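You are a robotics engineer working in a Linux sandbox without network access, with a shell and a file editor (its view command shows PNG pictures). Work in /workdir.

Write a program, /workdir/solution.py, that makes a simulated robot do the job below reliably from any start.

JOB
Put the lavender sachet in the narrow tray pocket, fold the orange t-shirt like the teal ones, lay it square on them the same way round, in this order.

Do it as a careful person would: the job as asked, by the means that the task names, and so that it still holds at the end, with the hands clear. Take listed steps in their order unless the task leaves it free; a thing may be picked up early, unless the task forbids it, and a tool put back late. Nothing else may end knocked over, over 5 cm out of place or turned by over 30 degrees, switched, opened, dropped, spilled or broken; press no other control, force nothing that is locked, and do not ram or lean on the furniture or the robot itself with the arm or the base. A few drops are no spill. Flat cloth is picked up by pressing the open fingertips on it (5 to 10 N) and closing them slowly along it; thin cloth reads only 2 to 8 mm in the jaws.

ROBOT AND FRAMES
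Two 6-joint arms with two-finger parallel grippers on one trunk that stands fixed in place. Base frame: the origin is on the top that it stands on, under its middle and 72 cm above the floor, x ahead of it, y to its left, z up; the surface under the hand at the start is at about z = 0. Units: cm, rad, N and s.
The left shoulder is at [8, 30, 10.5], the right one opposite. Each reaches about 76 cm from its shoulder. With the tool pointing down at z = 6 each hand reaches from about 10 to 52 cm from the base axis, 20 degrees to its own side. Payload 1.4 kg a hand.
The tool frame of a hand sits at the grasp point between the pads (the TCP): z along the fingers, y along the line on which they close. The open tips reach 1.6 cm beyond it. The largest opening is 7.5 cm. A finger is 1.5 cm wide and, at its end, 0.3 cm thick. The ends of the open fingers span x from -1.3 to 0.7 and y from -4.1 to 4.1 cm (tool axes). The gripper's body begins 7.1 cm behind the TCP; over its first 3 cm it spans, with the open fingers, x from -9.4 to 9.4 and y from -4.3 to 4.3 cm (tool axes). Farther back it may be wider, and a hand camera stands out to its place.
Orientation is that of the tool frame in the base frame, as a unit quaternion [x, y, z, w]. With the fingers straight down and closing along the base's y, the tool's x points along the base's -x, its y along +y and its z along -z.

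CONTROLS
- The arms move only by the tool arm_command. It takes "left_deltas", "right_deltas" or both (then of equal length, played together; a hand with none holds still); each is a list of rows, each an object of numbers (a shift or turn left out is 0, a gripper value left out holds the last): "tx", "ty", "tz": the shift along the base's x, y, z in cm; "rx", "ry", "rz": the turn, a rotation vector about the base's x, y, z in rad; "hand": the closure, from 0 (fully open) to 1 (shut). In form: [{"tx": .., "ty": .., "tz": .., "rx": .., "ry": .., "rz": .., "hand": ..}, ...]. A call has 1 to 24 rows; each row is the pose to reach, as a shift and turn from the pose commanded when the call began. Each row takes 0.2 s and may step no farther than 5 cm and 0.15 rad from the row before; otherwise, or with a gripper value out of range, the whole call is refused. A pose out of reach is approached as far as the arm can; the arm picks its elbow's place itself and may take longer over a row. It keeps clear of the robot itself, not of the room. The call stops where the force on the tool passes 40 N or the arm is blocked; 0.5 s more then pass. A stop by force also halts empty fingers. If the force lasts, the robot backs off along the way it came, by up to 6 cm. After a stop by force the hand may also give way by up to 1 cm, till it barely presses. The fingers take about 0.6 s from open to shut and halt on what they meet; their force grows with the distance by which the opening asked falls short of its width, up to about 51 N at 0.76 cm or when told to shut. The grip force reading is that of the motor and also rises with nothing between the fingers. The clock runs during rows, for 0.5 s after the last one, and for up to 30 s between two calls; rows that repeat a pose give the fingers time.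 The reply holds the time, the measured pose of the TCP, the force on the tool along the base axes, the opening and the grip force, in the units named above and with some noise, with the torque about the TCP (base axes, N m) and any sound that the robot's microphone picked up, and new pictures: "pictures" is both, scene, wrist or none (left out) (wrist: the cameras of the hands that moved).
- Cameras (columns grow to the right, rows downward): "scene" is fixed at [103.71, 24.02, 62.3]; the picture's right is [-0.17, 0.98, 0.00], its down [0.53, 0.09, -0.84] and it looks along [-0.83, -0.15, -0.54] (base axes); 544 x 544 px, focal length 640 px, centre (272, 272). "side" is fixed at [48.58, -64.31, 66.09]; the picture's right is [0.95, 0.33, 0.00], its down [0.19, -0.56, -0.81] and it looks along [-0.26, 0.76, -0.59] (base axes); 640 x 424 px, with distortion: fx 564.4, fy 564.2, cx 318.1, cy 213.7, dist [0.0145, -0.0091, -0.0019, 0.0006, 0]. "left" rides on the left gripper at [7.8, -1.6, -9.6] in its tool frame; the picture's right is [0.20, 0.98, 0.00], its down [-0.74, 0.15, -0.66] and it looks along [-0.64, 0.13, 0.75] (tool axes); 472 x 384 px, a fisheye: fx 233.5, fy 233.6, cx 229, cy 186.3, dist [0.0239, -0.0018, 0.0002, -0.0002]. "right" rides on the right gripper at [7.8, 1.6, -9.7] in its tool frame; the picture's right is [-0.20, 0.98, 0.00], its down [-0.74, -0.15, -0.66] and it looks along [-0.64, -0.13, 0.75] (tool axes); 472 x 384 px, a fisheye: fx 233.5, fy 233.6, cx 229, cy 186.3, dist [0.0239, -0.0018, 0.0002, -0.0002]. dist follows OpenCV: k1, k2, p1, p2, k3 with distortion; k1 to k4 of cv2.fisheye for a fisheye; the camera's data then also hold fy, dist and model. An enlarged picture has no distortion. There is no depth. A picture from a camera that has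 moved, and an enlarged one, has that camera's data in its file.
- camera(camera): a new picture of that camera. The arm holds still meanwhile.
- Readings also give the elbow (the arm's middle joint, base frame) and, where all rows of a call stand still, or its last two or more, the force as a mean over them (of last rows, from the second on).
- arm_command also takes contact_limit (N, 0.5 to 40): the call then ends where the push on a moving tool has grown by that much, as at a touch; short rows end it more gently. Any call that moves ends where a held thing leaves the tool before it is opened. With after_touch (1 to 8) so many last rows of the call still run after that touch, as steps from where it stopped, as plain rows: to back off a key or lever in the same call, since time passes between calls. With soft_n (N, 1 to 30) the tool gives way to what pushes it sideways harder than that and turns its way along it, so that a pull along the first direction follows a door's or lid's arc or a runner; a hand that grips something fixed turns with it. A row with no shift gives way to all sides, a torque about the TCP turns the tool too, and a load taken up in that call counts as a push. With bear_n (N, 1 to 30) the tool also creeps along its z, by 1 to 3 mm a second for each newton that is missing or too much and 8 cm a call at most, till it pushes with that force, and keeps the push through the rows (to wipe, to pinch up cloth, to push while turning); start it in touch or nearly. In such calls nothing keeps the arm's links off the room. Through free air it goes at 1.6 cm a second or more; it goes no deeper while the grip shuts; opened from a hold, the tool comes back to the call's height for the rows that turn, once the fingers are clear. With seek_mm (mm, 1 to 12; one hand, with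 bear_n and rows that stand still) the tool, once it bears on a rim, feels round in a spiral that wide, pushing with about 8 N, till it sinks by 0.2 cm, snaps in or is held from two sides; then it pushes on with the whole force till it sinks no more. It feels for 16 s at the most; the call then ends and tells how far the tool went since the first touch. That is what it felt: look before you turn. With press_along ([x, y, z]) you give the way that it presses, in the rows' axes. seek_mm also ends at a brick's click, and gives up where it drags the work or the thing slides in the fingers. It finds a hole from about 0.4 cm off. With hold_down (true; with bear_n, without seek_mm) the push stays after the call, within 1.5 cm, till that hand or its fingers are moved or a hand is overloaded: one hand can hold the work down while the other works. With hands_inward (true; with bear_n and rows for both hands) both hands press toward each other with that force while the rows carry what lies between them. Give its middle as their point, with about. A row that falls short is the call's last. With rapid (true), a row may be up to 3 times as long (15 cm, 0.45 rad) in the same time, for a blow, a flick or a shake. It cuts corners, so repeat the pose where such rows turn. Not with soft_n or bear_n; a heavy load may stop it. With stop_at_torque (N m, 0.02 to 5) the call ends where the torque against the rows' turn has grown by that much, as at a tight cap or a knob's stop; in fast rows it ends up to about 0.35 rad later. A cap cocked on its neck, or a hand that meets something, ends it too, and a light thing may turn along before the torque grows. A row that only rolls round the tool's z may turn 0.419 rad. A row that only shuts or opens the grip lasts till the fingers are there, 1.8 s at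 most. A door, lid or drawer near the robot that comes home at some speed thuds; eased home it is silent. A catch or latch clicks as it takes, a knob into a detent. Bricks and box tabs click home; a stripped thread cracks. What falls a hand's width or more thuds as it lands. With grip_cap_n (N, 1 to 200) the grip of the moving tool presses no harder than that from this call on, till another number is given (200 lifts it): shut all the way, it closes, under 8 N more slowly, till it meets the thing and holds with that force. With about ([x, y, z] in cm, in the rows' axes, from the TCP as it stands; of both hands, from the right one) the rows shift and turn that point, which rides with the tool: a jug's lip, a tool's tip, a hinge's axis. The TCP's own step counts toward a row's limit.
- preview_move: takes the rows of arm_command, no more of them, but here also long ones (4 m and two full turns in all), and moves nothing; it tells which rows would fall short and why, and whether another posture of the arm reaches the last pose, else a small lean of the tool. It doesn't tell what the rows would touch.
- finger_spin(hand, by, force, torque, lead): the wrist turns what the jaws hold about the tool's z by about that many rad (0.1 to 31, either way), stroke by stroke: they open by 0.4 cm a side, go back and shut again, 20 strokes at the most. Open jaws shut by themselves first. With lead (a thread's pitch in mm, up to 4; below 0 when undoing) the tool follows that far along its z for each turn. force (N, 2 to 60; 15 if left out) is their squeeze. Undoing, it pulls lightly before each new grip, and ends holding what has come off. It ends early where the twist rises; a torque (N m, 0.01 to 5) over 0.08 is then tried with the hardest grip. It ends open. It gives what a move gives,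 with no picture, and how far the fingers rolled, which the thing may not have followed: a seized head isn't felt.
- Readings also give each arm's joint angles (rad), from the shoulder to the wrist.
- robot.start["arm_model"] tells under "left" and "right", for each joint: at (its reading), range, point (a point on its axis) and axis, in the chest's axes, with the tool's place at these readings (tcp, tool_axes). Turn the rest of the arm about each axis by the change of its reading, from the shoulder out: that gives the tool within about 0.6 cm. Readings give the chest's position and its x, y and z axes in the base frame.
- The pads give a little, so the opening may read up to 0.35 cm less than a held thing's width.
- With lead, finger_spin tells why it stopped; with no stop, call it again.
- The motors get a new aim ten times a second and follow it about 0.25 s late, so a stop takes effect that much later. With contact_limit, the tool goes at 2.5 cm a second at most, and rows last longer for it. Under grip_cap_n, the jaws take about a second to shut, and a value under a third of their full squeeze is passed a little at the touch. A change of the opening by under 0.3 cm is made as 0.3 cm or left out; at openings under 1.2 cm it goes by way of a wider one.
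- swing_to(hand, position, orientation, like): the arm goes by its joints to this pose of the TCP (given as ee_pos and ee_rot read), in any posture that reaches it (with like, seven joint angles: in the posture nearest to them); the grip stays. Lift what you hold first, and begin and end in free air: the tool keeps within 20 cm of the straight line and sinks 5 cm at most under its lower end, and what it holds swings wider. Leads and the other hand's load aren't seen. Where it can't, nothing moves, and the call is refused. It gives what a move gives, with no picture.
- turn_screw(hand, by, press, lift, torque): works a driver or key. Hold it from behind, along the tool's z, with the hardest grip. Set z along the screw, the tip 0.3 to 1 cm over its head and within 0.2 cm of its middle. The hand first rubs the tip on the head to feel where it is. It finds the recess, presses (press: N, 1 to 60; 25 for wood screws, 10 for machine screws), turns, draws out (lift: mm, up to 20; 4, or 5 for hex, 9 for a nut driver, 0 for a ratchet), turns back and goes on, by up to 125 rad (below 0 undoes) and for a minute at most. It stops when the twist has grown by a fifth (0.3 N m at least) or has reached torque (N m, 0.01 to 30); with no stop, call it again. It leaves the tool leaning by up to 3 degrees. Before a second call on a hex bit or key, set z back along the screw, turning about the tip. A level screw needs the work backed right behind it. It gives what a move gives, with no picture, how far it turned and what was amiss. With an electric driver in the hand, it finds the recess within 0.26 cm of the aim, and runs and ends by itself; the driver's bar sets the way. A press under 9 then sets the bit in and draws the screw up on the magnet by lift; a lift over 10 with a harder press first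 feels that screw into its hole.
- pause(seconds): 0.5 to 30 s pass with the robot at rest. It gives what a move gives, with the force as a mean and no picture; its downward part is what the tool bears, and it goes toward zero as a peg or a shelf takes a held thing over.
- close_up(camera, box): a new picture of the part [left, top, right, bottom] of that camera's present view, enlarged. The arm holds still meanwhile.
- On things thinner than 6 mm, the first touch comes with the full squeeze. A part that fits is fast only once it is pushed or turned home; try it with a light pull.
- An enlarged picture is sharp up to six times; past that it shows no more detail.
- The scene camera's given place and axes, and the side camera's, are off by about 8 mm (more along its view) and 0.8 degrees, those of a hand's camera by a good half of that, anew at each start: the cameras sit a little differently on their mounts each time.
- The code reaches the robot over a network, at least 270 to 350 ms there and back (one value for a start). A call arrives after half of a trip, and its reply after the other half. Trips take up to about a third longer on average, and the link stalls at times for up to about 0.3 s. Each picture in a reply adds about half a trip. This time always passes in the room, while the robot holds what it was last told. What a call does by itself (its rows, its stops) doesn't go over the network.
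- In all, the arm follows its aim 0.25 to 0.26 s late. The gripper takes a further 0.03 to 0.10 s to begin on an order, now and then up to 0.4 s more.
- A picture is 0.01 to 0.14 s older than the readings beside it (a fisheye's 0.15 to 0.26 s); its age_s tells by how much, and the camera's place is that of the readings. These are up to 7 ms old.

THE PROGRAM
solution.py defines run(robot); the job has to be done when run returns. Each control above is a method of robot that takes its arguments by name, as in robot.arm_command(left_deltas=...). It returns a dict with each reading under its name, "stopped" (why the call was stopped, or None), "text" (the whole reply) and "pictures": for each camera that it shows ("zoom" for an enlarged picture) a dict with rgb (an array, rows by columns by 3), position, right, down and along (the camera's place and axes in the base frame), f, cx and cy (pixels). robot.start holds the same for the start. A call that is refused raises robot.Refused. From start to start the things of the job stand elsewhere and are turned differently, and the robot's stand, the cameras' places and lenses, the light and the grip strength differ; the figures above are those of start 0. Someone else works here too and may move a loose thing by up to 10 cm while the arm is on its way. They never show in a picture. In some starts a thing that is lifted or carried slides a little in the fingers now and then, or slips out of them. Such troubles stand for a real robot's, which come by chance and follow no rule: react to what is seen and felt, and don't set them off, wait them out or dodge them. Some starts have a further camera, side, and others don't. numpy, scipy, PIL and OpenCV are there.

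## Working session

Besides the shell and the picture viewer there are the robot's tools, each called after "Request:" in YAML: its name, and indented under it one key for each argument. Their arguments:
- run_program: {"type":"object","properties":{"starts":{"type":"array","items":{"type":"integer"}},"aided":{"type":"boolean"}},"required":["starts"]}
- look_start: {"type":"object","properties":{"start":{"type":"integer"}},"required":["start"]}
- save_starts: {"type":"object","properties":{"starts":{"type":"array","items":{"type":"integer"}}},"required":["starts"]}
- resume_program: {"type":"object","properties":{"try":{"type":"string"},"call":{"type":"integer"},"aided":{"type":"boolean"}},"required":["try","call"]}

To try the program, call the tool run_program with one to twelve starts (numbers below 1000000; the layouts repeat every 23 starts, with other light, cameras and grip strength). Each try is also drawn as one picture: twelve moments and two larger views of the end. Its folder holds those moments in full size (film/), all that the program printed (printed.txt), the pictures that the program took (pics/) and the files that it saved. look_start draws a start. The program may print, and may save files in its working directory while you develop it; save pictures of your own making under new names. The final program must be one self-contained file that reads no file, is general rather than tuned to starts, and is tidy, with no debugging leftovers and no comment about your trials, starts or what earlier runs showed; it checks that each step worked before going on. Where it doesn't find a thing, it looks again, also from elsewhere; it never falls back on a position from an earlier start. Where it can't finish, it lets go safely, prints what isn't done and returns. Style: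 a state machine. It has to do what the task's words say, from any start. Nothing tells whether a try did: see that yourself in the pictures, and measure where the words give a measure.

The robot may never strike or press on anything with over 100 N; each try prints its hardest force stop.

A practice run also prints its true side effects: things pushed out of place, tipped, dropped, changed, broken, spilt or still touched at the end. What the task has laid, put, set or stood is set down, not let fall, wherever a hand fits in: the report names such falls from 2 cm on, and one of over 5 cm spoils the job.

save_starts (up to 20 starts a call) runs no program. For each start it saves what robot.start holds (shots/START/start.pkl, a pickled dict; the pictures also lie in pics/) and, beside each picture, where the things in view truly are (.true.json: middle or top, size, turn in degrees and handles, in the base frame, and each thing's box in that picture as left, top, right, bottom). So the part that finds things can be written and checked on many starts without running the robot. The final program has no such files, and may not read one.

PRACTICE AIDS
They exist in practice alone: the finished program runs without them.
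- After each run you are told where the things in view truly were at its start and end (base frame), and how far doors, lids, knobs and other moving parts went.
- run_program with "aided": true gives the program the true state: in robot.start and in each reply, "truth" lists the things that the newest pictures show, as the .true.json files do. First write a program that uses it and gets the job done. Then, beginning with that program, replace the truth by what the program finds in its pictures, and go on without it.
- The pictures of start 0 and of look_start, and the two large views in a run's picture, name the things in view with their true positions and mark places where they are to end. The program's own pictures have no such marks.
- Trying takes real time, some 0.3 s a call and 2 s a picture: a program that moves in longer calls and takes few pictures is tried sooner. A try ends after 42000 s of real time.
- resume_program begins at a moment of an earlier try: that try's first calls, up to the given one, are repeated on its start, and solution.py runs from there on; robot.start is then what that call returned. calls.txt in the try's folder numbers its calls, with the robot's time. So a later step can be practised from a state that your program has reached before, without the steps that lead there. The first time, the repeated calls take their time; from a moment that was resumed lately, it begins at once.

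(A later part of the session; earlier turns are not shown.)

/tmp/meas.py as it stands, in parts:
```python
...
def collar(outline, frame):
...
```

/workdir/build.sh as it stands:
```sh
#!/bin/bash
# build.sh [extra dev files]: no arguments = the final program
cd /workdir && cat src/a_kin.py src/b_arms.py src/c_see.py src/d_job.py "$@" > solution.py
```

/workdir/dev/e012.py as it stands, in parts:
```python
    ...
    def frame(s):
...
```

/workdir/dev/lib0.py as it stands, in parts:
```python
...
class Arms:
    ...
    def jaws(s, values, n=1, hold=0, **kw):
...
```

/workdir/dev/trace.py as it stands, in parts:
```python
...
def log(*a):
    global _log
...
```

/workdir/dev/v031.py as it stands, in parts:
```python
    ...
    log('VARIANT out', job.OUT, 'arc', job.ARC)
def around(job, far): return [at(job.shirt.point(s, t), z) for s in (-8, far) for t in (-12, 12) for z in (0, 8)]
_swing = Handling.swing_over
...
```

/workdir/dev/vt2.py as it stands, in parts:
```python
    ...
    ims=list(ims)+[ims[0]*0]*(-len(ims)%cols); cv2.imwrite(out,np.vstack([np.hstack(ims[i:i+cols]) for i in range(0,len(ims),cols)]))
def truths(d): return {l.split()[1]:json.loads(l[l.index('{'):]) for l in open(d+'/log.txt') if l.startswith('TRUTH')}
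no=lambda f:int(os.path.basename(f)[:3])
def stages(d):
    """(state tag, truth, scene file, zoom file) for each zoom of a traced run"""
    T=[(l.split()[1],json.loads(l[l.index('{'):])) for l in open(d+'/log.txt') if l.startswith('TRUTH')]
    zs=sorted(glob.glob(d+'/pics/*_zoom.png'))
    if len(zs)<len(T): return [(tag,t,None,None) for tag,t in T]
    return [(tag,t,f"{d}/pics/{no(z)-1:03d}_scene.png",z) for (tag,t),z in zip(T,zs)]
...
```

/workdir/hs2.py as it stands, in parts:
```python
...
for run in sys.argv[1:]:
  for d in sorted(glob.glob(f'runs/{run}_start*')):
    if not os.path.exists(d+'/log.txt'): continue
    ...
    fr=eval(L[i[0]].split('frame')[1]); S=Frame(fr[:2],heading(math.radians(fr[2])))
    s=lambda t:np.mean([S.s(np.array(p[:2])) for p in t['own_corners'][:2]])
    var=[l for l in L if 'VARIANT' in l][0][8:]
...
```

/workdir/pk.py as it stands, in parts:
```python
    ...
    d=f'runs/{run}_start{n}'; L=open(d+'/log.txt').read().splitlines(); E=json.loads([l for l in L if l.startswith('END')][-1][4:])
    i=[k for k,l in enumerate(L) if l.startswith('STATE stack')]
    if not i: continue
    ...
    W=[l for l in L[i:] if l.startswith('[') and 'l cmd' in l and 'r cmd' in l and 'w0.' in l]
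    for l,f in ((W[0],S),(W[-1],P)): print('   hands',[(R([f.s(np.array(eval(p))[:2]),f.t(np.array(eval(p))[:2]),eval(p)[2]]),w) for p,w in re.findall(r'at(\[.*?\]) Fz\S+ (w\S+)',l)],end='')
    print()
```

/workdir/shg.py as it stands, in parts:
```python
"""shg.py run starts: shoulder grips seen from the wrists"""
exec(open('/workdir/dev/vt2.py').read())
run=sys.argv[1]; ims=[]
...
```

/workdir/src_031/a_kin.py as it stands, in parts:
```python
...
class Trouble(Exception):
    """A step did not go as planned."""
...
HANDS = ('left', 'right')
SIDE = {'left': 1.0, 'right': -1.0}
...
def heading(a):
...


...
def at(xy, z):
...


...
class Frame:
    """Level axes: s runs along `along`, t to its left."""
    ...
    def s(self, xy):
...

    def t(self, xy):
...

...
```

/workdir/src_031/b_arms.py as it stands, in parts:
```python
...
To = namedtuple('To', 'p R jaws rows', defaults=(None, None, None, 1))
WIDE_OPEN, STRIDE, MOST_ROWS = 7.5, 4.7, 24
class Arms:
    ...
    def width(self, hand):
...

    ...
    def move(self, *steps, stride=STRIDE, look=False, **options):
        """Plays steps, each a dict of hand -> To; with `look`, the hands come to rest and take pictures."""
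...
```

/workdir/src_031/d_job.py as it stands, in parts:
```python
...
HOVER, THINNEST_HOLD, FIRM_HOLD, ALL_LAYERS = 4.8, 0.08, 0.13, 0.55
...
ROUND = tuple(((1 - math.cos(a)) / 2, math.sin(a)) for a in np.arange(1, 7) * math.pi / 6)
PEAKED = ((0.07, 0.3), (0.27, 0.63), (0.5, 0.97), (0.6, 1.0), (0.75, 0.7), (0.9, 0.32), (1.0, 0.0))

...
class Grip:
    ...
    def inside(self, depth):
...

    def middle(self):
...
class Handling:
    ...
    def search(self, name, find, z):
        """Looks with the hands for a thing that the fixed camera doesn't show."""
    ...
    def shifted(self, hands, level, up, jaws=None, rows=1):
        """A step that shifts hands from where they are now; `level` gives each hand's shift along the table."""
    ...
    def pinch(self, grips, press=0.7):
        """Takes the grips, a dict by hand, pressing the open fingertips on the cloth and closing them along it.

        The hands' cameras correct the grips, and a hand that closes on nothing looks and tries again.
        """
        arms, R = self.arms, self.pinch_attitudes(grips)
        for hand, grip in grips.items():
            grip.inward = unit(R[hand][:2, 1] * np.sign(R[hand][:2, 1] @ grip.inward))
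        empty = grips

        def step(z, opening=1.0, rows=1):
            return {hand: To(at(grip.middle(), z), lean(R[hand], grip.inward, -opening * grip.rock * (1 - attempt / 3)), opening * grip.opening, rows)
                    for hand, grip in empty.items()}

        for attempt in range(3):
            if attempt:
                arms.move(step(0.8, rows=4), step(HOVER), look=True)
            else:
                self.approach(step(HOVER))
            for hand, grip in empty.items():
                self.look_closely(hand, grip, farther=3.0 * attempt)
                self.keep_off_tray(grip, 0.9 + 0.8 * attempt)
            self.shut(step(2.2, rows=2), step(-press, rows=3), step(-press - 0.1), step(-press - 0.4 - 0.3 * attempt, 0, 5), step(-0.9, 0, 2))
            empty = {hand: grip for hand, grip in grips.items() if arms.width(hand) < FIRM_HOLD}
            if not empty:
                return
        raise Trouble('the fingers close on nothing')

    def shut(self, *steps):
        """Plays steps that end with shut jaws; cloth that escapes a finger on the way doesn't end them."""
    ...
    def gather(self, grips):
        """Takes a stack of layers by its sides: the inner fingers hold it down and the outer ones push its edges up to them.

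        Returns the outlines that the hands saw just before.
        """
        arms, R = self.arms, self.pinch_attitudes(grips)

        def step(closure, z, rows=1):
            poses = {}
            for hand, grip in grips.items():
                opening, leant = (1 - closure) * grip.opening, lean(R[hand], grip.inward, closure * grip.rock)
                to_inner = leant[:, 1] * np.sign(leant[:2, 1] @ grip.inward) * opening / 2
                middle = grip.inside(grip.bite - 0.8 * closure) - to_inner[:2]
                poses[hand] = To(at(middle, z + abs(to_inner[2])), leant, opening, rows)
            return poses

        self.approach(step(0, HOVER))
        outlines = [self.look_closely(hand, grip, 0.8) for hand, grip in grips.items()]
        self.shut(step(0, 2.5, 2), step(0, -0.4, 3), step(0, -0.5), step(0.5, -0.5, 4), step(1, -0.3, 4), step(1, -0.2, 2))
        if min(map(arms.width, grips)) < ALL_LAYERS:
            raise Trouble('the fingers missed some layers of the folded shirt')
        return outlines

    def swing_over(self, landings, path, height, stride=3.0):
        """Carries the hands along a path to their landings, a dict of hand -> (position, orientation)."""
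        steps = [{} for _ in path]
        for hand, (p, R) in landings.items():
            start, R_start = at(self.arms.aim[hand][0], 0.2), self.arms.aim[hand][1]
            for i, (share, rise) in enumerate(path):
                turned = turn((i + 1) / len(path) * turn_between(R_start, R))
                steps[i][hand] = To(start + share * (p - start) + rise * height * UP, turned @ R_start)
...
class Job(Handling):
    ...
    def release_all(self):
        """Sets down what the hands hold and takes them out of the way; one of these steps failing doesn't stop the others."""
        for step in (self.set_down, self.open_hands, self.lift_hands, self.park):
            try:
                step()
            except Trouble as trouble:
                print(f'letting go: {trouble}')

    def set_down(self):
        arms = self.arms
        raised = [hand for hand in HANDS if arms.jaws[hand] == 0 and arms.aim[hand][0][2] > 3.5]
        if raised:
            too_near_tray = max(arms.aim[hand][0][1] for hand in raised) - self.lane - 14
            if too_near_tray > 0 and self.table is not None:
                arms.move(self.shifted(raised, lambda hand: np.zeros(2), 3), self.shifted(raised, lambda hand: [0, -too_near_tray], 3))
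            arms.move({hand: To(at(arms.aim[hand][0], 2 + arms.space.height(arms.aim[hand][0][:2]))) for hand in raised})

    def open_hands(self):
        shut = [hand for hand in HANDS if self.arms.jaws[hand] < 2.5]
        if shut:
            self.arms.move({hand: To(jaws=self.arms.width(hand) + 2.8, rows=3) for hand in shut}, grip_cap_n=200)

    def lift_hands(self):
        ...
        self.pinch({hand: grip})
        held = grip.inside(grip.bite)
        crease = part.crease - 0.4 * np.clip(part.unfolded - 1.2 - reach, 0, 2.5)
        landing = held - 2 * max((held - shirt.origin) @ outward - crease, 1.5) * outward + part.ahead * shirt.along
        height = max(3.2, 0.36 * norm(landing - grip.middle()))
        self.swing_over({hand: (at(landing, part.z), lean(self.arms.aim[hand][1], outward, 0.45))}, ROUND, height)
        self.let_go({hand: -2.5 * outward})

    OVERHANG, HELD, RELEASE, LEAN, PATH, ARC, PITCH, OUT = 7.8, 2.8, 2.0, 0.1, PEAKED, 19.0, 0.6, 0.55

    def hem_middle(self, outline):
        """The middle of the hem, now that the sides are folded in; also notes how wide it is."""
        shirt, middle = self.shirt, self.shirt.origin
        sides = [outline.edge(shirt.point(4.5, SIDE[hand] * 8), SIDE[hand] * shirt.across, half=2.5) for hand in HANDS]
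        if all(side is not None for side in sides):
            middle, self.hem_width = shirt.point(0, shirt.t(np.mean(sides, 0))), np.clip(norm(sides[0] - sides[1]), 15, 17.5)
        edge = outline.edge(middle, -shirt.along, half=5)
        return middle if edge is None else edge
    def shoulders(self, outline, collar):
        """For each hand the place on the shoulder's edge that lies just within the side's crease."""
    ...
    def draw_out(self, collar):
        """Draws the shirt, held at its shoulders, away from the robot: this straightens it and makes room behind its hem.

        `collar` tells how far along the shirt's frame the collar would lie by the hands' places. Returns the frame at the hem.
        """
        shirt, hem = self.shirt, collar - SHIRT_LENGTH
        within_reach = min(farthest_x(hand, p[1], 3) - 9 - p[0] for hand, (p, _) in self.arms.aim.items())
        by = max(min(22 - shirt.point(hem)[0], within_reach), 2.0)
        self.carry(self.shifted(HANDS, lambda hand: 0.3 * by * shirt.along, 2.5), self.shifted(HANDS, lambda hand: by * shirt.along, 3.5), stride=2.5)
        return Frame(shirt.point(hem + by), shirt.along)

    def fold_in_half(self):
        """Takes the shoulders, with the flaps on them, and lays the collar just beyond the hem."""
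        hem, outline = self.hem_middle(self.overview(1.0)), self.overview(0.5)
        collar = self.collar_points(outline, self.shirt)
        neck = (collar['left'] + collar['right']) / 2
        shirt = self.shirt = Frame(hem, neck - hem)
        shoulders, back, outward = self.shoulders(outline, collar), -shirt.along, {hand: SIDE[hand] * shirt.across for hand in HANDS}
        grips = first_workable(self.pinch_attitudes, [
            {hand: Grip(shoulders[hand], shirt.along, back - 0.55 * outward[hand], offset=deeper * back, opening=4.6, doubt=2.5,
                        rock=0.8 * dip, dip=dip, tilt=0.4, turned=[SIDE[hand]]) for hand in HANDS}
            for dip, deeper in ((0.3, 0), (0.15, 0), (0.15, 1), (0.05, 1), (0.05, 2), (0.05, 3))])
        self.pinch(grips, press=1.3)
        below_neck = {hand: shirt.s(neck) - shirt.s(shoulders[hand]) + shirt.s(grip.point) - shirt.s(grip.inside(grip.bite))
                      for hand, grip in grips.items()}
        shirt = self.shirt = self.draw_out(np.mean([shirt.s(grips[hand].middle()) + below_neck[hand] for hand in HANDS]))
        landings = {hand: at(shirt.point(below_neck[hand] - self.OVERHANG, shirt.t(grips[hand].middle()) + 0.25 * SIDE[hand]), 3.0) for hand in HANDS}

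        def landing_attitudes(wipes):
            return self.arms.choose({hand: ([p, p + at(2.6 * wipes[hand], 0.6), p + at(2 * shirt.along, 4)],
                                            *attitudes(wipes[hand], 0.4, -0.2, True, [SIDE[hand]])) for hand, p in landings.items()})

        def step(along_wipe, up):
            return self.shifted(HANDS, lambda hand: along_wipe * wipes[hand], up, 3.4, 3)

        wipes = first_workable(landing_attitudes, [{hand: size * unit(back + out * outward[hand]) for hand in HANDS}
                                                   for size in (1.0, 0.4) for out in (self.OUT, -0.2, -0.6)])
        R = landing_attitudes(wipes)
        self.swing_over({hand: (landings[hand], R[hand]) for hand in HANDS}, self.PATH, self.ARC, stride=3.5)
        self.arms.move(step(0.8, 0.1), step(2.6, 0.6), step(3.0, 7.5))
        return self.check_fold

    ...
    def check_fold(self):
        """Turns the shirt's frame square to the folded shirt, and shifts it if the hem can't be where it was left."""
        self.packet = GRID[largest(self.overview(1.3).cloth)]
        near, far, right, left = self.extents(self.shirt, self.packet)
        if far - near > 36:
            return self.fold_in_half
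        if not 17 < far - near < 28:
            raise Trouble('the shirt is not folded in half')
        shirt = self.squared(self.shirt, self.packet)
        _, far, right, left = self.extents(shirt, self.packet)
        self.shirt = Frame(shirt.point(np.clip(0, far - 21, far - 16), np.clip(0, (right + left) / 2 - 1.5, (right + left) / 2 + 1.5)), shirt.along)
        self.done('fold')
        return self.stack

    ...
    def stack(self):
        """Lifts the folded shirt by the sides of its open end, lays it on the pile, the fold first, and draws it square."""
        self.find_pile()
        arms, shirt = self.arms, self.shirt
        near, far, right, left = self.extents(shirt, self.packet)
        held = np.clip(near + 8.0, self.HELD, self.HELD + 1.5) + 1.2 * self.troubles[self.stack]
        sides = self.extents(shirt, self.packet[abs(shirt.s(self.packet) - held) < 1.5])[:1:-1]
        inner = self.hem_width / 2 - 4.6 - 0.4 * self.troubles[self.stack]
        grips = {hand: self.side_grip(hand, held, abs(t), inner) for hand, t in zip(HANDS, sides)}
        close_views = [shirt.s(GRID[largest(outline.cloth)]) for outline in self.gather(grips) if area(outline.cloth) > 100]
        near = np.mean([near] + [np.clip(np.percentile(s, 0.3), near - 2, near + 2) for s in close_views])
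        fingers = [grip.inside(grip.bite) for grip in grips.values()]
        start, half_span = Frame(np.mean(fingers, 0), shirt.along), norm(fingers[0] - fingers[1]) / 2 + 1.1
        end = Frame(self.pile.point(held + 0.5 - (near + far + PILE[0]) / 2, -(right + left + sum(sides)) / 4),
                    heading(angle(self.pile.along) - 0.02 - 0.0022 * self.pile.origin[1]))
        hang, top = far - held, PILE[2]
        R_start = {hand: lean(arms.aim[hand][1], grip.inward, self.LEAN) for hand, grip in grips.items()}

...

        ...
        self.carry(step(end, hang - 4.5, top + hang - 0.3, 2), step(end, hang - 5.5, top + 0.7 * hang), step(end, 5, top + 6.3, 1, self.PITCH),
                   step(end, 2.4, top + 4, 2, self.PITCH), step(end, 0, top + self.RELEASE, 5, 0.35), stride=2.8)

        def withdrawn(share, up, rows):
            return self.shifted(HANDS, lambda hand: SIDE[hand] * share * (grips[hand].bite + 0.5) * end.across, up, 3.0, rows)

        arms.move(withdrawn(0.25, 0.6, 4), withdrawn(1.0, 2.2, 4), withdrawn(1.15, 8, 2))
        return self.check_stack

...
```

```bash
cd /workdir; cat > ga.py <<'EOF'
"""ga.py runs: gather widths against the true hem"""
exec(open('/workdir/dev/vt2.py').read())
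import glob
for run in sys.argv[1:]:
  for d in sorted(glob.glob(f'runs/{run}_start*')):
    try: L=open(d+'/log.txt').read().splitlines()
    except: continue
    I=[k for k,l in enumerate(L) if l.startswith('STATE stack')]
    if not I: continue
    i=I[0]; fr=eval(L[i].split('frame')[1]); F=Frame(fr[:2],heading(math.radians(fr[2])))
    T=[json.loads(l[l.index('{'):]) for l in L[:i] if l.startswith('TRUTH')][-1]
    ex=[l for l in L[i:] if l.startswith('  extents')][:2]
    W=[l for l in L[i:] if l.startswith('[') and re.search(r'w[01]\.\d+ .*w[01]\.\d+',l)]
    if not W: continue
    w=W[0]; ws=re.findall(r' w(\S+)',w); c=[np.array(eval(q)) for q in re.findall(r'cmd(\[.*?\])',w)]; a=[np.array(eval(q)) for q in re.findall(r'at(\[.*?\])',w)]
    oc=np.array(T['own_corners'])[:,:2]
    print(d[5:],'w',ws,'sides',eval(ex[1][9:])[:1:-1],'cmd t',[round(F.t(p[:2]),1) for p in c],'at t',[round(F.t(p[:2]),1) for p in a],'s',round(F.s(a[0][:2]),1),'z',[p[2] for p in a],'hem s',np.round(F.s(oc[:2]),1),'t',np.round(F.t(oc[:2]),1), 'neck',np.round([F.s(np.array(T['neck'][:2])),F.t(np.array(T['neck'][:2]))],1))
EOF
python ga.py 030 031 | sed 's/np.float64//g; s/[()]//g'
```

```text
030_start300 w ['0.67', '0.76'] sides [9.9, -9.2] cmd t [4.1, -4.1] at t [3.4, -3.6] s 3.9 z [0.8, 1.0] hem s [-3.1 -0.7] t [-1.8  1.4] neck [-5.1 -0.4]
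030_start301 w ['0.89', '0.87'] sides [9.6, -9.0] cmd t [5.0, -5.1] at t [4.3, -4.7] s 3.8 z [1.1, 0.7] hem s [-3.3 -2.4] t [-5.   3.8] neck [-4.   2.2]
030_start306 w ['0.79', '0.82'] sides [10.7, -9.9] cmd t [4.7, -5.2] at t [4.4, -4.8] s 3.6 z [0.6, 1.1] hem s [-1.2  1.1] t [-4.5  4.7] neck [-5.7 -1.7]
030_start308 w ['0.94', '0.85'] sides [9.9, -9.0] cmd t [4.2, -4.4] at t [3.5, -4.2] s 3.6 z [1.1, 0.5] hem s [-0.4  1.9] t [-2.5  5.3] neck [-5.   1.1]
030_start312 w ['1.0', '0.76'] sides [9.0, -8.8] cmd t [2.8, -4.6] at t [2.4, -4.1] s 3.9 z [0.6, 1.1] hem s [-3.6 -0.8] t [-2.2  2.5] neck [-4.3 -0.5]
030_start314 w ['0.9', '0.79'] sides [9.1, -8.3] cmd t [4.7, -4.5] at t [3.9, -3.9] s 4.3 z [1.4, 1.0] hem s [-1.6  0.2] t [-2.2  3.3] neck [-3.7  0.7]
030_start315 w ['0.81', '0.74'] sides [9.2, -9.1] cmd t [4.6, -4.6] at t [3.8, -4.3] s 3.6 z [1.3, 0.5] hem s [-1.3 -1.5] t [-1.7  2.7] neck [-4.7 -0.3]
030_start317 w ['0.79', '0.86'] sides [10.0, -7.8] cmd t [5.0, -4.6] at t [4.4, -4.0] s 3.7 z [0.8, 0.9] hem s [-0.7 -1.9] t [-0.5  3.4] neck [-5.6  1.6]
030_start318 w ['0.92', '0.62'] sides [10.8, -10.6] cmd t [4.1, -4.5] at t [3.4, -4.1] s 4.1 z [0.9, 1.3] hem s [-2.3 -1.2] t [-1.5  3.1] neck [-3.2 -2.2]
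030_start320 w ['0.99', '0.88'] sides [10.3, -9.8] cmd t [4.7, -4.9] at t [4.2, -4.6] s 3.8 z [1.5, 0.7] hem s [-2.8 -0.3] t [-3.2  4.5] neck [-5.6  0.5]
030_start321 w ['0.97', '0.67'] sides [9.5, -11.5] cmd t [4.1, -4.3] at t [3.6, -4.1] s 3.6 z [1.4, 0.6] hem s [-1.1 -0.9] t [-2.2  2.9] neck [-4.8  0.7]
031_start322 w ['0.65', '0.72'] sides [9.1, -9.2] cmd t [4.5, -3.8] at t [4.2, -3.4] s 3.2 z [0.3, 0.8] hem s [-2.   0.3] t [-1.3  0.9] neck [-5.  -0.8]
031_start326 w ['0.85', '0.75'] sides [9.4, -8.2] cmd t [4.5, -4.4] at t [4.3, -3.8] s 2.9 z [0.4, 0.8] hem s [-1.1 -1.6] t [-0.9  1.4] neck [-4.9 -1.2]
031_start327 w ['0.9', '0.81'] sides [8.8, -10.0] cmd t [4.1, -4.4] at t [3.3, -4.1] s 3.1 z [1.0, 0.9] hem s [-1.3 -0.3] t [-1.4  2.2] neck [-5.6 -1.1]
031_start328 w ['0.68', '0.75'] sides [8.3, -8.7] cmd t [5.2, -4.3] at t [4.5, -3.7] s 3.0 z [0.6, 1.1] hem s [-0.8 -0.3] t [-1.5  2.1] neck [-4.6 -0.4]
031_start330 w ['0.92', '0.85'] sides [10.4, -9.0] cmd t [3.9, -5.0] at t [3.5, -4.5] s 4.3 z [1.0, 0.9] hem s [-1.6 -1.5] t [-3.6  4.6] neck [-4.7  0.7]
031_start332 w ['0.88', '0.85'] sides [9.6, -8.2] cmd t [3.9, -3.8] at t [3.1, -3.2] s 3.7 z [1.1, 1.3] hem s [-1.4 -2.2] t [-1.2  1.1] neck [-4.6 -1.3]
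031_start333 w ['0.84', '0.73'] sides [9.3, -10.3] cmd t [4.7, -4.9] at t [4.1, -4.4] s 3.0 z [0.7, 0.9] hem s [-0.9  0.4] t [-2.8  2.7] neck [-5.2 -0.7]
031_start334 w ['0.8', '0.75'] sides [9.7, -9.7] cmd t [4.8, -3.5] at t [4.4, -3.1] s 4.2 z [0.4, 1.0] hem s [-1.4 -0.7] t [-0.8  3. ] neck [-4.4  0.5]
031_start336 w ['0.99', '0.79'] sides [9.9, -9.3] cmd t [5.1, -4.3] at t [4.6, -3.8] s 3.7 z [1.1, 0.7] hem s [-2.1 -1.6] t [-2.2  2.6] neck [-4.1  0.4]
031_start339 w ['0.81', '0.73'] sides [9.0, -9.2] cmd t [5.1, -4.9] at t [4.8, -4.0] s 3.1 z [0.3, 1.0] hem s [-2.1 -2.2] t [-2.9  0.9] neck [-4.4 -1.4]
031_start342 w ['0.65', '0.47'] sides [10.2, -11.0] cmd t [4.8, -5.0] at t [4.4, -4.4] s 2.8 z [0.7, 0.6] hem s [-2.  -0.9] t [-1.1  3.2] neck [-5.1  1.2]
```

```bash
cd /workdir; python - <<'EOF'
p='src/d_job.py'; s=open(p).read()
def rep(a,b):
    global s
    assert s.count(a)==1,(s.count(a),a); s=s.replace(a,b)
rep("PEAKED = ((0.07, 0.3), (0.27, 0.63), (0.5, 0.97), (0.6, 1.0), (0.75, 0.7), (0.9, 0.32), (1.0, 0.0))",
    "HIGH = ((0.07, 0.38), (0.25, 0.73), (0.45, 1.0), (0.65, 1.0), (0.8, 0.9), (0.92, 0.45), (1.0, 0.0))")
rep("and a hand that closes on nothing looks and tries again.", "and a hand that closes on nothing looks and tries again, with a deeper bite.")
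rep("""            empty = {hand: grip for hand, grip in grips.items() if arms.width(hand) < FIRM_HOLD}
            if not empty:
                return
""","""            empty = {hand: grip for hand, grip in grips.items() if arms.width(hand) < FIRM_HOLD}
            if not empty:
                return
            for grip in empty.values():
                grip.bite, grip.opening = grip.bite + 1.0, min(grip.opening + 1.0, WIDE_OPEN)
""")
rep("""        if min(map(arms.width, grips)) < ALL_LAYERS:
            raise Trouble('the fingers missed some layers of the folded shirt')
        return outlines
""","""        return outlines

    def withdraw(self, grips, frame):
        \"\"\"Opens hands that have gathered the sides of a stack, and draws them out past its edges, which spreads them again.\"\"\"
        def step(share, up, rows):
            return self.shifted(grips, lambda hand: SIDE[hand] * share * (grips[hand].bite + 0.5) * frame.across, up, 3.0, rows)

        self.arms.move(step(0.25, 0.6, 4), step(1.0, 2.2, 4), step(1.15, 8, 2))
""")
rep("""        \"\"\"Sets down what the hands hold and takes them out of the way; one of these steps failing doesn't stop the others.\"\"\"
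        for step in (self.set_down, self.open_hands, self.lift_hands, self.park):
            try:
                step()
            except Trouble as trouble:
                print(f'letting go: {trouble}')
""","""        \"\"\"Sets down what the hands hold and takes them out of the way; a step that fails is tried again.\"\"\"
        for step in (self.set_down, self.open_hands, self.lift_hands, self.park):
            for _ in range(3):
                try:
                    step()
                    break
                except Trouble as trouble:
                    print(f'letting go: {trouble}')
""")
rep("""if arms.jaws[hand] == 0 and arms.aim[hand][0][2] > 3.5]""","""if arms.jaws[hand] == 0 and arms.width(hand) >= THINNEST_HOLD and arms.aim[hand][0][2] > 3.5]""")
rep("""        shut = [hand for hand in HANDS if self.arms.jaws[hand] < 2.5]
        if shut:
            self.arms.move({hand: To(jaws=self.arms.width(hand) + 2.8, rows=3) for hand in shut}, grip_cap_n=200)
""","""        arms = self.arms
        shut = {hand: p for hand, (p, _) in arms.aim.items() if arms.jaws[hand] < 2.5}
        if shut:
            arms.move({hand: To(at(p, max(p[2] + 0.3, 1.0)), None, arms.width(hand) + 2.8, 3) for hand, p in shut.items()}, grip_cap_n=200)
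""")
rep("    OVERHANG, HELD, RELEASE, LEAN, PATH, ARC, PITCH, OUT = 7.8, 2.8, 2.0, 0.1, PEAKED, 19.0, 0.6, 0.55\n",
    "    OVERHANG, HELD, RELEASE, LEAN, ARC, PITCH, OUT = 6.3, 3.4, 2.0, 0.1, 15.5, 0.6, 0.15\n")
rep("""        `collar` tells how far along the shirt's frame the collar would lie by the hands' places. Returns the frame at the hem.""",
    """        `collar` tells how far along the shirt's frame the hands found the collar. Returns the frame at the hem.""")
rep("offset=deeper * back, opening=4.6, doubt=2.5,","offset=deeper * back, bite=4.0, opening=5.2, doubt=2.5,")
rep("""        below_neck = {hand: shirt.s(neck) - shirt.s(shoulders[hand]) + shirt.s(grip.point) - shirt.s(grip.inside(grip.bite))
                      for hand, grip in grips.items()}
        shirt = self.shirt = self.draw_out(np.mean([shirt.s(grips[hand].middle()) + below_neck[hand] for hand in HANDS]))
""","""        found = {hand: shirt.s(neck + grip.point - shoulders[hand]) for hand, grip in grips.items()}
        below_neck = {hand: found[hand] - shirt.s(grip.middle()) for hand, grip in grips.items()}
        shirt = self.shirt = self.draw_out(np.mean(list(found.values())))
""")
rep("self.PATH, self.ARC","HIGH, self.ARC")
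rep("np.clip(0, far - 21, far - 16)","np.clip(0, far - 20.5, far - 15.5)")
rep("held = np.clip(near + 8.0, self.HELD, self.HELD + 1.5)","held = np.clip(near + 8.5, self.HELD, self.HELD + 1.5)")
rep("""        near = np.mean([near] + [np.clip""","""        if min(map(arms.width, HANDS)) < ALL_LAYERS:
            arms.move(self.shifted(HANDS, lambda hand: np.zeros(2), 1.2))
            self.withdraw(grips, shirt)
            raise Trouble('the fingers missed some layers of the folded shirt')
        near = np.mean([near] + [np.clip""")
rep("""0.35), stride=2.8)

        def withdrawn(share, up, rows):
            return self.shifted(HANDS, lambda hand: SIDE[hand] * share * (grips[hand].bite + 0.5) * end.across, up, 3.0, rows)

        arms.move(withdrawn(0.25, 0.6, 4), withdrawn(1.0, 2.2, 4), withdrawn(1.15, 8, 2))
""","""0.35), stride=2.8)
        self.withdraw(grips, end)
""")
open(p,'w').write(s)
EOF
cat dev/mock2.py | head -150; python pk2.py 031 322 326 327 328 330 332 333 334 336 339 342
```

```text
"""Kinematic stand-in with synthetic pictures; the shirt's shape is scripted from the job's state."""
import sys,pickle,json,os,time,io,contextlib,numpy as np,cv2
from scipy.spatial.transform import Rotation as Rot
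sys.path[:0]=['/workdir']
import solution as S
EDGE={0:62,1:62,2:62,3:62,4:62,5:67,6:62,7:62,8:62,9:60,10:67,11:62,12:62,13:59,14:62,15:54.5,16:67,17:62,18:59,19:62,20:62,21:62,22:62}
def rect(c,yaw,l,w): f=S.Frame(c[:2],S.heading(yaw)); return np.array([f.point(a*l/2,b*w/2) for a,b in((1,1),(1,-1),(-1,-1),(-1,1))])
class Mock:
    class Refused(Exception): pass
    def __init__(s,n):
        s.n=n; s.start=pickle.load(open(f'/workdir/shots/{n}/start.pkl','rb')); s.T=json.load(open(f'/workdir/shots/{n}/pics/000_scene.true.json'))['things']; s.start['truth']=s.T
        s.t=0; s.cmd={h:(np.array(s.start[h+'_ee_pos']),Rot.from_quat(s.start[h+'_ee_rot'])) for h in S.HANDS}; s.notes={}; s.q={}; s.w={h:7.5 for h in S.HANDS}
        s.mount={h:(s.cmd[h][1].inv().apply(np.array(s.start['pictures'][h]['position'])-s.cmd[h][0]),{k:s.cmd[h][1].inv().apply(s.start['pictures'][h][k]) for k in('right','down','along')}) for h in S.HANDS}
        get=lambda k:max((t for t in s.T if k in t['name']),key=lambda t:t.get('centre',[0,0,0])[2]); s.pile=get('teal'); s.sachet=dict(get('sachet')); s.heap=get('orange'); s.stage='heap'; s.folded=set(); s.rays={}
    def cloth(s):
        job=S.DEV['job']; y=job.lane
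        if s.stage=='heap':
            c=np.array(s.heap['centre'][:2]); k=np.array(s.heap['own_corners'][2][:2]); d=S.unit(k-c); e=S.left_of(d)
            return np.array([k,c+4*d+7*e,c-9*d+6*e,c-9*d-6*e,c+4*d-7*e]),0
        if s.stage=='one': y=s.cmd['left'][0][1]-17; return np.array([[25,y-6.5],[34,y-6.5],[38,y+10],[25,y+10]]),0
        far=min(55,job.table_edge-3.5)
        if s.stage=='spread': return np.array([[far-26,y-15],[far-5,y-15],[far,y-23],[far,y+22],[far-5,y+15],[far-26,y+15]]),0
        if s.stage=='piled': return rect(s.pile['centre'],np.radians(s.pile['yaw']-90),22,18.5),6.5
        if s.stage=='half': return rect([s.hem+6.5,y],0,23,19.4),1
        side=lambda h:np.array(([[0,9.2],[38.7,9.2],[40.7,7.5],[42.5,5.3],[41.5,1]] if (h,1) in s.folded else ([[0,9.2],[10,9.5]] if (h,0) in s.folded else [[0,15]])+[[24,15],[24,19],[35,19],[40.7,7.5],[42.5,5.3],[41.5,1]]))*[1,S.SIDE[h]]
        return np.vstack([side('left'),side('right')[::-1]])+[s.hem,y],0
    def render(s,name,box=None):
        p=dict(s.start['pictures'][name])
        if box:
            H,W=p['rgb'].shape[:2]; k=min(W/(box[2]-box[0]),H/(box[3]-box[1])); p.update(f=p['f']*k,cx=W/2+(p['cx']-(box[0]+box[2])/2)*k,cy=H/2+(p['cy']-(box[1]+box[3])/2)*k)
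        if name in S.HANDS:
            c,R=s.cmd[name]; p['position']=c+R.apply(s.mount[name][0]); p.update({k:R.apply(v) for k,v in s.mount[name][1].items()})
        H,W=p['rgb'].shape[:2]; v,u=np.mgrid[:H,:W]; x,y=(u-p['cx'])/p['f'],(v-p['cy'])/p['f']; z=np.ones_like(x)
        if name in S.HANDS:
            td=np.hypot(x,y)+1e-9; t=td
            for _ in range(3): t=td/(1+p['dist'][0]*t*t+p['dist'][1]*t**4)
            x,y,z=x/td*np.sin(t),y/td*np.sin(t),np.cos(t)
        d=x[...,None]*np.array(p['right'])+y[...,None]*np.array(p['down'])+z[...,None]*np.array(p['along']); im=np.full((H,W,3),40,np.uint8); o=np.array(p['position'])-([0,0,S.droop(name,c)] if name in S.HANDS else 0)
        layers=[(np.array([[-10,-90],[EDGE[s.n%23],-90],[EDGE[s.n%23],90],[-10,90]]),0,(205,172,130)),(rect(s.pile['centre'],np.radians(s.pile['yaw']-90),22.1,17.5),3.8,(50,140,135)),
                (rect(s.sachet['centre'],np.radians(s.sachet['yaw']),6.2,4),1.4,(150,125,190))]
        if 'job' in S.DEV: layers.append((*s.cloth(),(220,135,75)))
        for poly,h,col in layers:
            k=(h-o[2])/np.minimum(d[...,2],-1e-3); g=((o[:2]+k[...,None]*d[...,:2]+[20,100])*8).astype(np.float32)
            m=np.zeros((1600,900),np.uint8); cv2.fillPoly(m,[np.round((poly+[20,100])*8).astype(np.int32)],1)
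            im[cv2.remap(m,np.clip(g,-5,3000),None,cv2.INTER_NEAREST)>0]=col
        p['rgb']=np.clip(im+np.random.normal(0,2,im.shape),0,255).astype(np.uint8); return p
    def arm_command(s,pictures=None,**k):
        r={'stopped':None,'text':'','truth':s.T}; old=dict(s.cmd); n=max(len(k.get(h+'_deltas',[])) for h in old); assert n<=24; st=S.DEV['state']
        for i in range(n):
            tips={}
            for h in old:
                if h+'_deltas' in k:
                    w=k[h+'_deltas'][i]; p=old[h][0]+[w['tx'],w['ty'],w['tz']]; R=Rot.from_rotvec([w['rx'],w['ry'],w['rz']])*old[h][1]
                    assert np.linalg.norm(p-s.cmd[h][0])<=5 and (R*s.cmd[h][1].inv()).magnitude()<=.15,(st,h,i); s.cmd[h]=(p,R)
                    was=s.w[h]; s.w[h]=max(7.5*(1-w['hand']),4.1 if st=='stow_sachet' else .3); tip=p+1.6*R.as_matrix()[:,2]
                    if st=='stow_sachet' and was<4.2<s.w[h]: s.sachet.update(centre=tip,yaw=np.degrees(S.angle(R.as_matrix()[:,0])))
                    if st=='take_first_sleeve' and was<.31 and tip[2]>20: s.stage='one'
                    if was<.31<s.w[h]:
                        if st=='spread_by_sleeves': s.stage='spread'
                        if st=='spread_by_hem': s.stage='flat'; s.hem=tip[0]-2.2
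                        if st=='fold_sides': s.folded.add((h,int(tip[0]-s.hem>22)))
                        if st=='fold_in_half': s.stage='half'; s.hem=tip[0]+3.5
                        if st=='unfold': s.stage='flat'
                        if st=='stack': s.stage='piled'
                    if s.w[h]<.31<was: s.grabbed=dict(getattr(s,'grabbed',{}),**{h:tip[1]})
                M=s.cmd[h][1].as_matrix(); tips[h]=(s.cmd[h][0]+1.6*M[:,2],M); q=S.joints(h,*tips[h])
                if not ((q>S.Q_LOW-.02)&(q<S.Q_HIGH+.02)).all() and s.t>1: s.notes[st+' reach '+h[0]]=tips[h][0].round(0).tolist()
                if h in s.q and abs(q-s.q[h]).max()>.5: s.notes[st+' jump '+h[0]]=round(float(abs(q-s.q[h]).max()),2)
                s.q[h]=q
            g=S.gap(*(S.spheres(h,*tips[h]) for h in S.HANDS))
            if g<1.0: s.notes[st+' gap']=min(round(float(g),1),s.notes.get(st+' gap',9))
        for h in old: r.update({h+'_ee_pos':s.cmd[h][0].round(2).tolist(),h+'_ee_rot':s.cmd[h][1].as_quat(),h+'_force':[0,0,0],h+'_grip_width':round(max(s.w[h],.7*(st=='stack')),2)})
        r['pictures']={c:s.render(c) for c in (['scene'] if pictures in('scene','both') else [])+[h for h in old if pictures in('wrist','both') and h+'_deltas' in k]}
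        s.t+=n*.2+.9; r['time_s']=s.t; return r
    def close_up(s,camera,box): s.t+=.55; return {'pictures':{'zoom':s.render(camera,box)}}
    def camera(s,camera): s.t+=.55; return {'pictures':{camera:s.render(camera)}}
def one(n):
    os.makedirs(f'/tmp/mock/start{n}',exist_ok=True); os.chdir(f'/tmp/mock/start{n}'); S._log=None; S.DEV.pop('job',0)
    m=Mock(n); t=time.time(); out=io.StringIO()
    with contextlib.redirect_stdout(out): S.run(m)
    return f"{n} sim {m.t:.0f} cpu {time.time()-t:.0f} {m.stage} {m.notes} {' | '.join(dict.fromkeys(out.getvalue().splitlines()))[:330]}"
if __name__=='__main__':
    import multiprocessing as mp
    with mp.Pool(2,maxtasksperchild=1) as P:
        for l in P.imap(one,[int(a) for a in sys.argv[1:]] or range(23)): print(l,flush=True)
322 table neck -5.0 far 15.1 hem-0.9 n2f 20.1 w 19.0/12.8 top4.1 yaw  2 ax  4 | seen -4.9 16.4 pile -0.8 hands 3.3>-2.6(cmd-2.9) t-0.0 yaw1>-3 FOLD[] | end neck-10.3 far  8.8 n2f 19.1 ctr -0.8 t -1.0  1.1 w 20.1/12.9 yaw  2 ax  6 top9.5
326 table neck -4.9 far 15.7 hem-1.3 n2f 20.6 w 16.3/13.7 top5.5 yaw -0 ax  5 | seen -5.8 16.0 pile -0.1 hands 3.0>-1.7(cmd-2.1) t-0.3 yaw1>-4 FOLD[] | end neck -8.2 far 11.0 n2f 19.2 ctr  1.3 t -0.6  0.3 w 16.3/14.5 yaw -1 ax  3 top9.5
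327 table neck -5.6 far 15.2 hem-0.8 n2f 20.8 w 17.3/15.7 top4.7 yaw -2 ax  1 | seen -5.2 16.3 pile -0.3 hands 3.1>-2.0(cmd-2.4) t0.9 yaw-1>-3 FOLD[] | end neck-10.5 far  9.8 n2f 20.4 ctr -0.4 t  0.3  0.5 w 17.3/16.5 yaw  0 ax  0 top9.9
328 table neck -4.6 far 15.4 hem-0.6 n2f 20.0 w 17.3/13.9 top5.3 yaw -8 ax -1 | seen -5.5 17.7 pile -0.6 hands 3.0>-3.0(cmd-3.6) t0.2 yaw-1>-2 FOLD[] | end neck-10.7 far  9.6 n2f 20.3 ctr -0.6 t -0.5 -0.4 w 15.9/15.4 yaw -6 ax  0 top9.2
330 table neck -4.7 far 16.1 hem-1.5 n2f 20.8 w 18.0/16.1 top4.4 yaw -1 ax  0 | seen -4.1 17.6 pile -0.2 hands 4.1>-2.1(cmd-2.5) t-0.2 yaw-3>-4 FOLD[] | end neck-10.0 far  9.4 n2f 19.4 ctr -0.4 t -0.1  0.8 w 18.1/17.8 yaw  1 ax  3 top9.4
332 table neck -4.6 far 15.4 hem-1.8 n2f 20.0 w 17.6/15.6 top5.3 yaw -1 ax  4 | seen -4.6 17.2 pile  0.0 hands 3.6>-1.5(cmd-2.3) t-0.9 yaw-2>1 FOLD[] | end neck-10.4 far  9.6 n2f 20.0 ctr -0.5 t -2.2 -0.4 w 17.4/16.4 yaw  1 ax  5 top9.3
333 table neck -5.2 far 15.8 hem-0.3 n2f 21.0 w 19.4/15.1 top4.7 yaw  1 ax  2 | seen -5.4 16.8 pile -0.1 hands 3.0>-2.2(cmd-2.7) t0.9 yaw-0>-1 FOLD[] | end neck-10.1 far 10.0 n2f 20.1 ctr -0.2 t -0.8  2.1 w 19.3/16.2 yaw  7 ax  8 top9.6
334 table neck -4.4 far 16.0 hem-1.0 n2f 20.4 w 19.6/15.6 top3.9 yaw -3 ax -0 | seen -4.2 17.1 pile -0.1 hands 4.1>-1.8(cmd-2.3) t0.2 yaw-1>-4 FOLD[] | end neck -9.3 far 10.2 n2f 19.5 ctr  0.3 t -0.9  0.1 w 18.7/15.2 yaw -2 ax  3 top9.0
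336 table neck -4.1 far 15.5 hem-1.8 n2f 19.6 w 18.2/17.7 top5.0 yaw  1 ax  3 | seen -4.3 17.8 pile  0.3 hands 3.8>-1.6(cmd-2.1) t-0.4 yaw2>-3 FOLD[] | end neck -9.3 far  9.9 n2f 19.2 ctr  0.2 t -0.1  0.2 w 17.0/12.7 yaw -0 ax  1 top9.8
339 table neck -4.4 far 15.3 hem-2.1 n2f 19.8 w 18.0/16.4 top4.6 yaw -0 ax  3 | seen -5.1 16.8 pile -0.2 hands 3.2>-2.3(cmd-2.7) t-0.5 yaw1>-4 FOLD[] | end neck -9.4 far  9.7 n2f 19.0 ctr  0.1 t -1.5 -0.5 w 18.8/15.7 yaw -1 ax  3 top8.9
342 table neck -5.6 far 14.8 hem-1.8 n2f 20.3 w 20.3/12.6 top4.3 yaw -2 ax -2 | seen -5.1 17.6 pile -0.2 hands 4.3>-1.4(cmd-1.9) t1.8 yaw2>-4 FOLD[] | end neck -9.6 far  8.7 n2f 18.3 ctr -0.5 t  0.8  1.7 w 18.9/14.6 yaw -9 ax  3 top9.9
```

```bash
cd /workdir; python - <<'EOF'
s=open('dev/v031.py').read()
i=s.index('def around')
open('dev/v032.py','w').write('\n'+s[i:])
EOF
./build.sh dev/trace.py dev/v032.py; OMP_NUM_THREADS=1 python dev/mock2.py; grep -h "DRAW\|LAND" /tmp/mock/start{0,2,7,9,15,18,21}/log.txt | cut -c1-200
```

```text
0 sim 212 cpu 9 piled {} Done.
1 sim 214 cpu 10 piled {} Done.
2 sim 214 cpu 9 piled {} Done.
3 sim 213 cpu 11 piled {} Done.
4 sim 215 cpu 10 piled {} Done.
5 sim 212 cpu 9 piled {} Done.
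6 sim 217 cpu 10 piled {} Done.
7 sim 215 cpu 11 piled {} Done.
8 sim 215 cpu 10 piled {} Done.
9 sim 215 cpu 11 piled {} Done.
10 sim 213 cpu 10 piled {} Done.
11 sim 212 cpu 10 piled {} Done.
12 sim 214 cpu 13 piled {} Done.
13 sim 217 cpu 10 piled {} Done.
14 sim 213 cpu 9 piled {} Done.
15 sim 220 cpu 10 piled {} Done.
16 sim 213 cpu 9 piled {} Done.
17 sim 218 cpu 11 piled {} Done.
18 sim 212 cpu 11 piled {} Done.
19 sim 216 cpu 12 piled {} Done.
20 sim 215 cpu 11 piled {} Done.
21 sim 220 cpu 12 piled {} Done.
22 sim 211 cpu 12 piled {} Done.
  DRAW by 6.7 hem [22.0, -3.8] l [61.2, 3.0, 2.6] yaw-52 z[0.23, -0.74, -0.64] y[0.89, 0.43, -0.18] r [61.5, -11.6, 2.6] yaw55 z[0.24, 0.67, -0.7] y[-0.88, 0.45, 0.13]
  LAND l [19.2, 3.8, 3.0] yaw-105 z[0.09, -0.5, -0.86] y[0.97, -0.16, 0.2] r [19.2, -11.2, 3.0] yaw103 z[0.13, 0.41, -0.9] y[-0.97, -0.13, -0.2]
  DRAW by 5.4 hem [22.0, -11.5] l [61.4, -4.7, 2.6] yaw-48 z[0.26, -0.8, -0.55] y[0.88, 0.42, -0.2] r [61.2, -19.2, 2.6] yaw56 z[0.23, 0.65, -0.73] y[-0.88, 0.46, 0.13]
  LAND l [19.3, -3.9, 3.0] yaw-104 z[0.12, -0.41, -0.9] y[0.97, -0.16, 0.2] r [19.0, -18.9, 3.0] yaw98 z[-0.05, 0.39, -0.92] y[-0.99, -0.14, -0.0]
  DRAW by 5.7 hem [22.0, -11.5] l [61.8, -4.9, 2.6] yaw-39 z[0.32, -0.75, -0.57] y[0.81, 0.53, -0.24] r [60.9, -19.0, 2.6] yaw51 z[0.22, 0.69, -0.69] y[-0.87, 0.46, 0.18]
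  LAND l [19.2, -4.3, 3.0] yaw-104 z[0.12, -0.41, -0.9] y[0.97, -0.15, 0.2] r [19.1, -18.9, 3.0] yaw98 z[-0.05, 0.39, -0.92] y[-0.99, -0.14, -0.0]
  DRAW by 4.8 hem [22.0, -12.9] l [61.6, -6.2, 2.6] yaw-38 z[0.33, -0.76, -0.57] y[0.81, 0.53, -0.24] r [61.1, -20.1, 2.6] yaw53 z[0.24, 0.69, -0.68] y[-0.87, 0.46, 0.16]
  LAND l [19.2, -5.8, 3.0] yaw-104 z[0.12, -0.41, -0.9] y[0.97, -0.15, 0.2] r [19.1, -20.2, 3.0] yaw93 z[-0.24, 0.36, -0.9] y[-0.97, -0.14, 0.2]
  DRAW by 11.5 hem [22.0, 3.0] l [61.2, 10.0, 2.6] yaw-63 z[0.26, -0.59, -0.77] y[0.9, 0.43, -0.03] r [61.4, -4.3, 2.6] yaw60 z[0.27, 0.67, -0.69] y[-0.9, 0.43, 0.07]
  LAND l [19.2, 10.3, 3.0] yaw-104 z[0.12, -0.41, -0.9] y[0.97, -0.15, 0.2] r [19.1, -4.4, 3.0] yaw105 z[0.1, 0.5, -0.86] y[-0.97, -0.14, -0.2]
  DRAW by 8.9 hem [22.0, -7.8] l [61.3, -1.2, 2.6] yaw-53 z[0.25, -0.76, -0.6] y[0.89, 0.42, -0.16] r [61.3, -15.4, 2.6] yaw59 z[0.24, 0.61, -0.76] y[-0.89, 0.46, 0.08]
  LAND l [19.3, -0.4, 3.0] yaw-104 z[0.12, -0.41, -0.9] y[0.97, -0.16, 0.2] r [19.0, -15.2, 3.0] yaw109 z[0.08, 0.42, -0.9] y[-0.95, -0.25, -0.2]
  DRAW by 4.5 hem [22.0, -14.9] l [60.7, -7.2, 2.6] yaw-28 z[0.39, -0.68, -0.61] y[0.7, 0.66, -0.28] r [62.2, -21.1, 2.6] yaw52 z[0.26, 0.75, -0.61] y[-0.89, 0.44, 0.16]
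  LAND l [18.7, -7.9, 3.0] yaw-102 z[0.13, -0.41, -0.9] y[0.97, -0.12, 0.2] r [19.4, -22.3, 3.0] yaw88 z[-0.2, 0.38, -0.9] y[-0.98, -0.05, 0.2]
```

```bash
cd /workdir; cp -r src src_032
```

```text
(no output)
```

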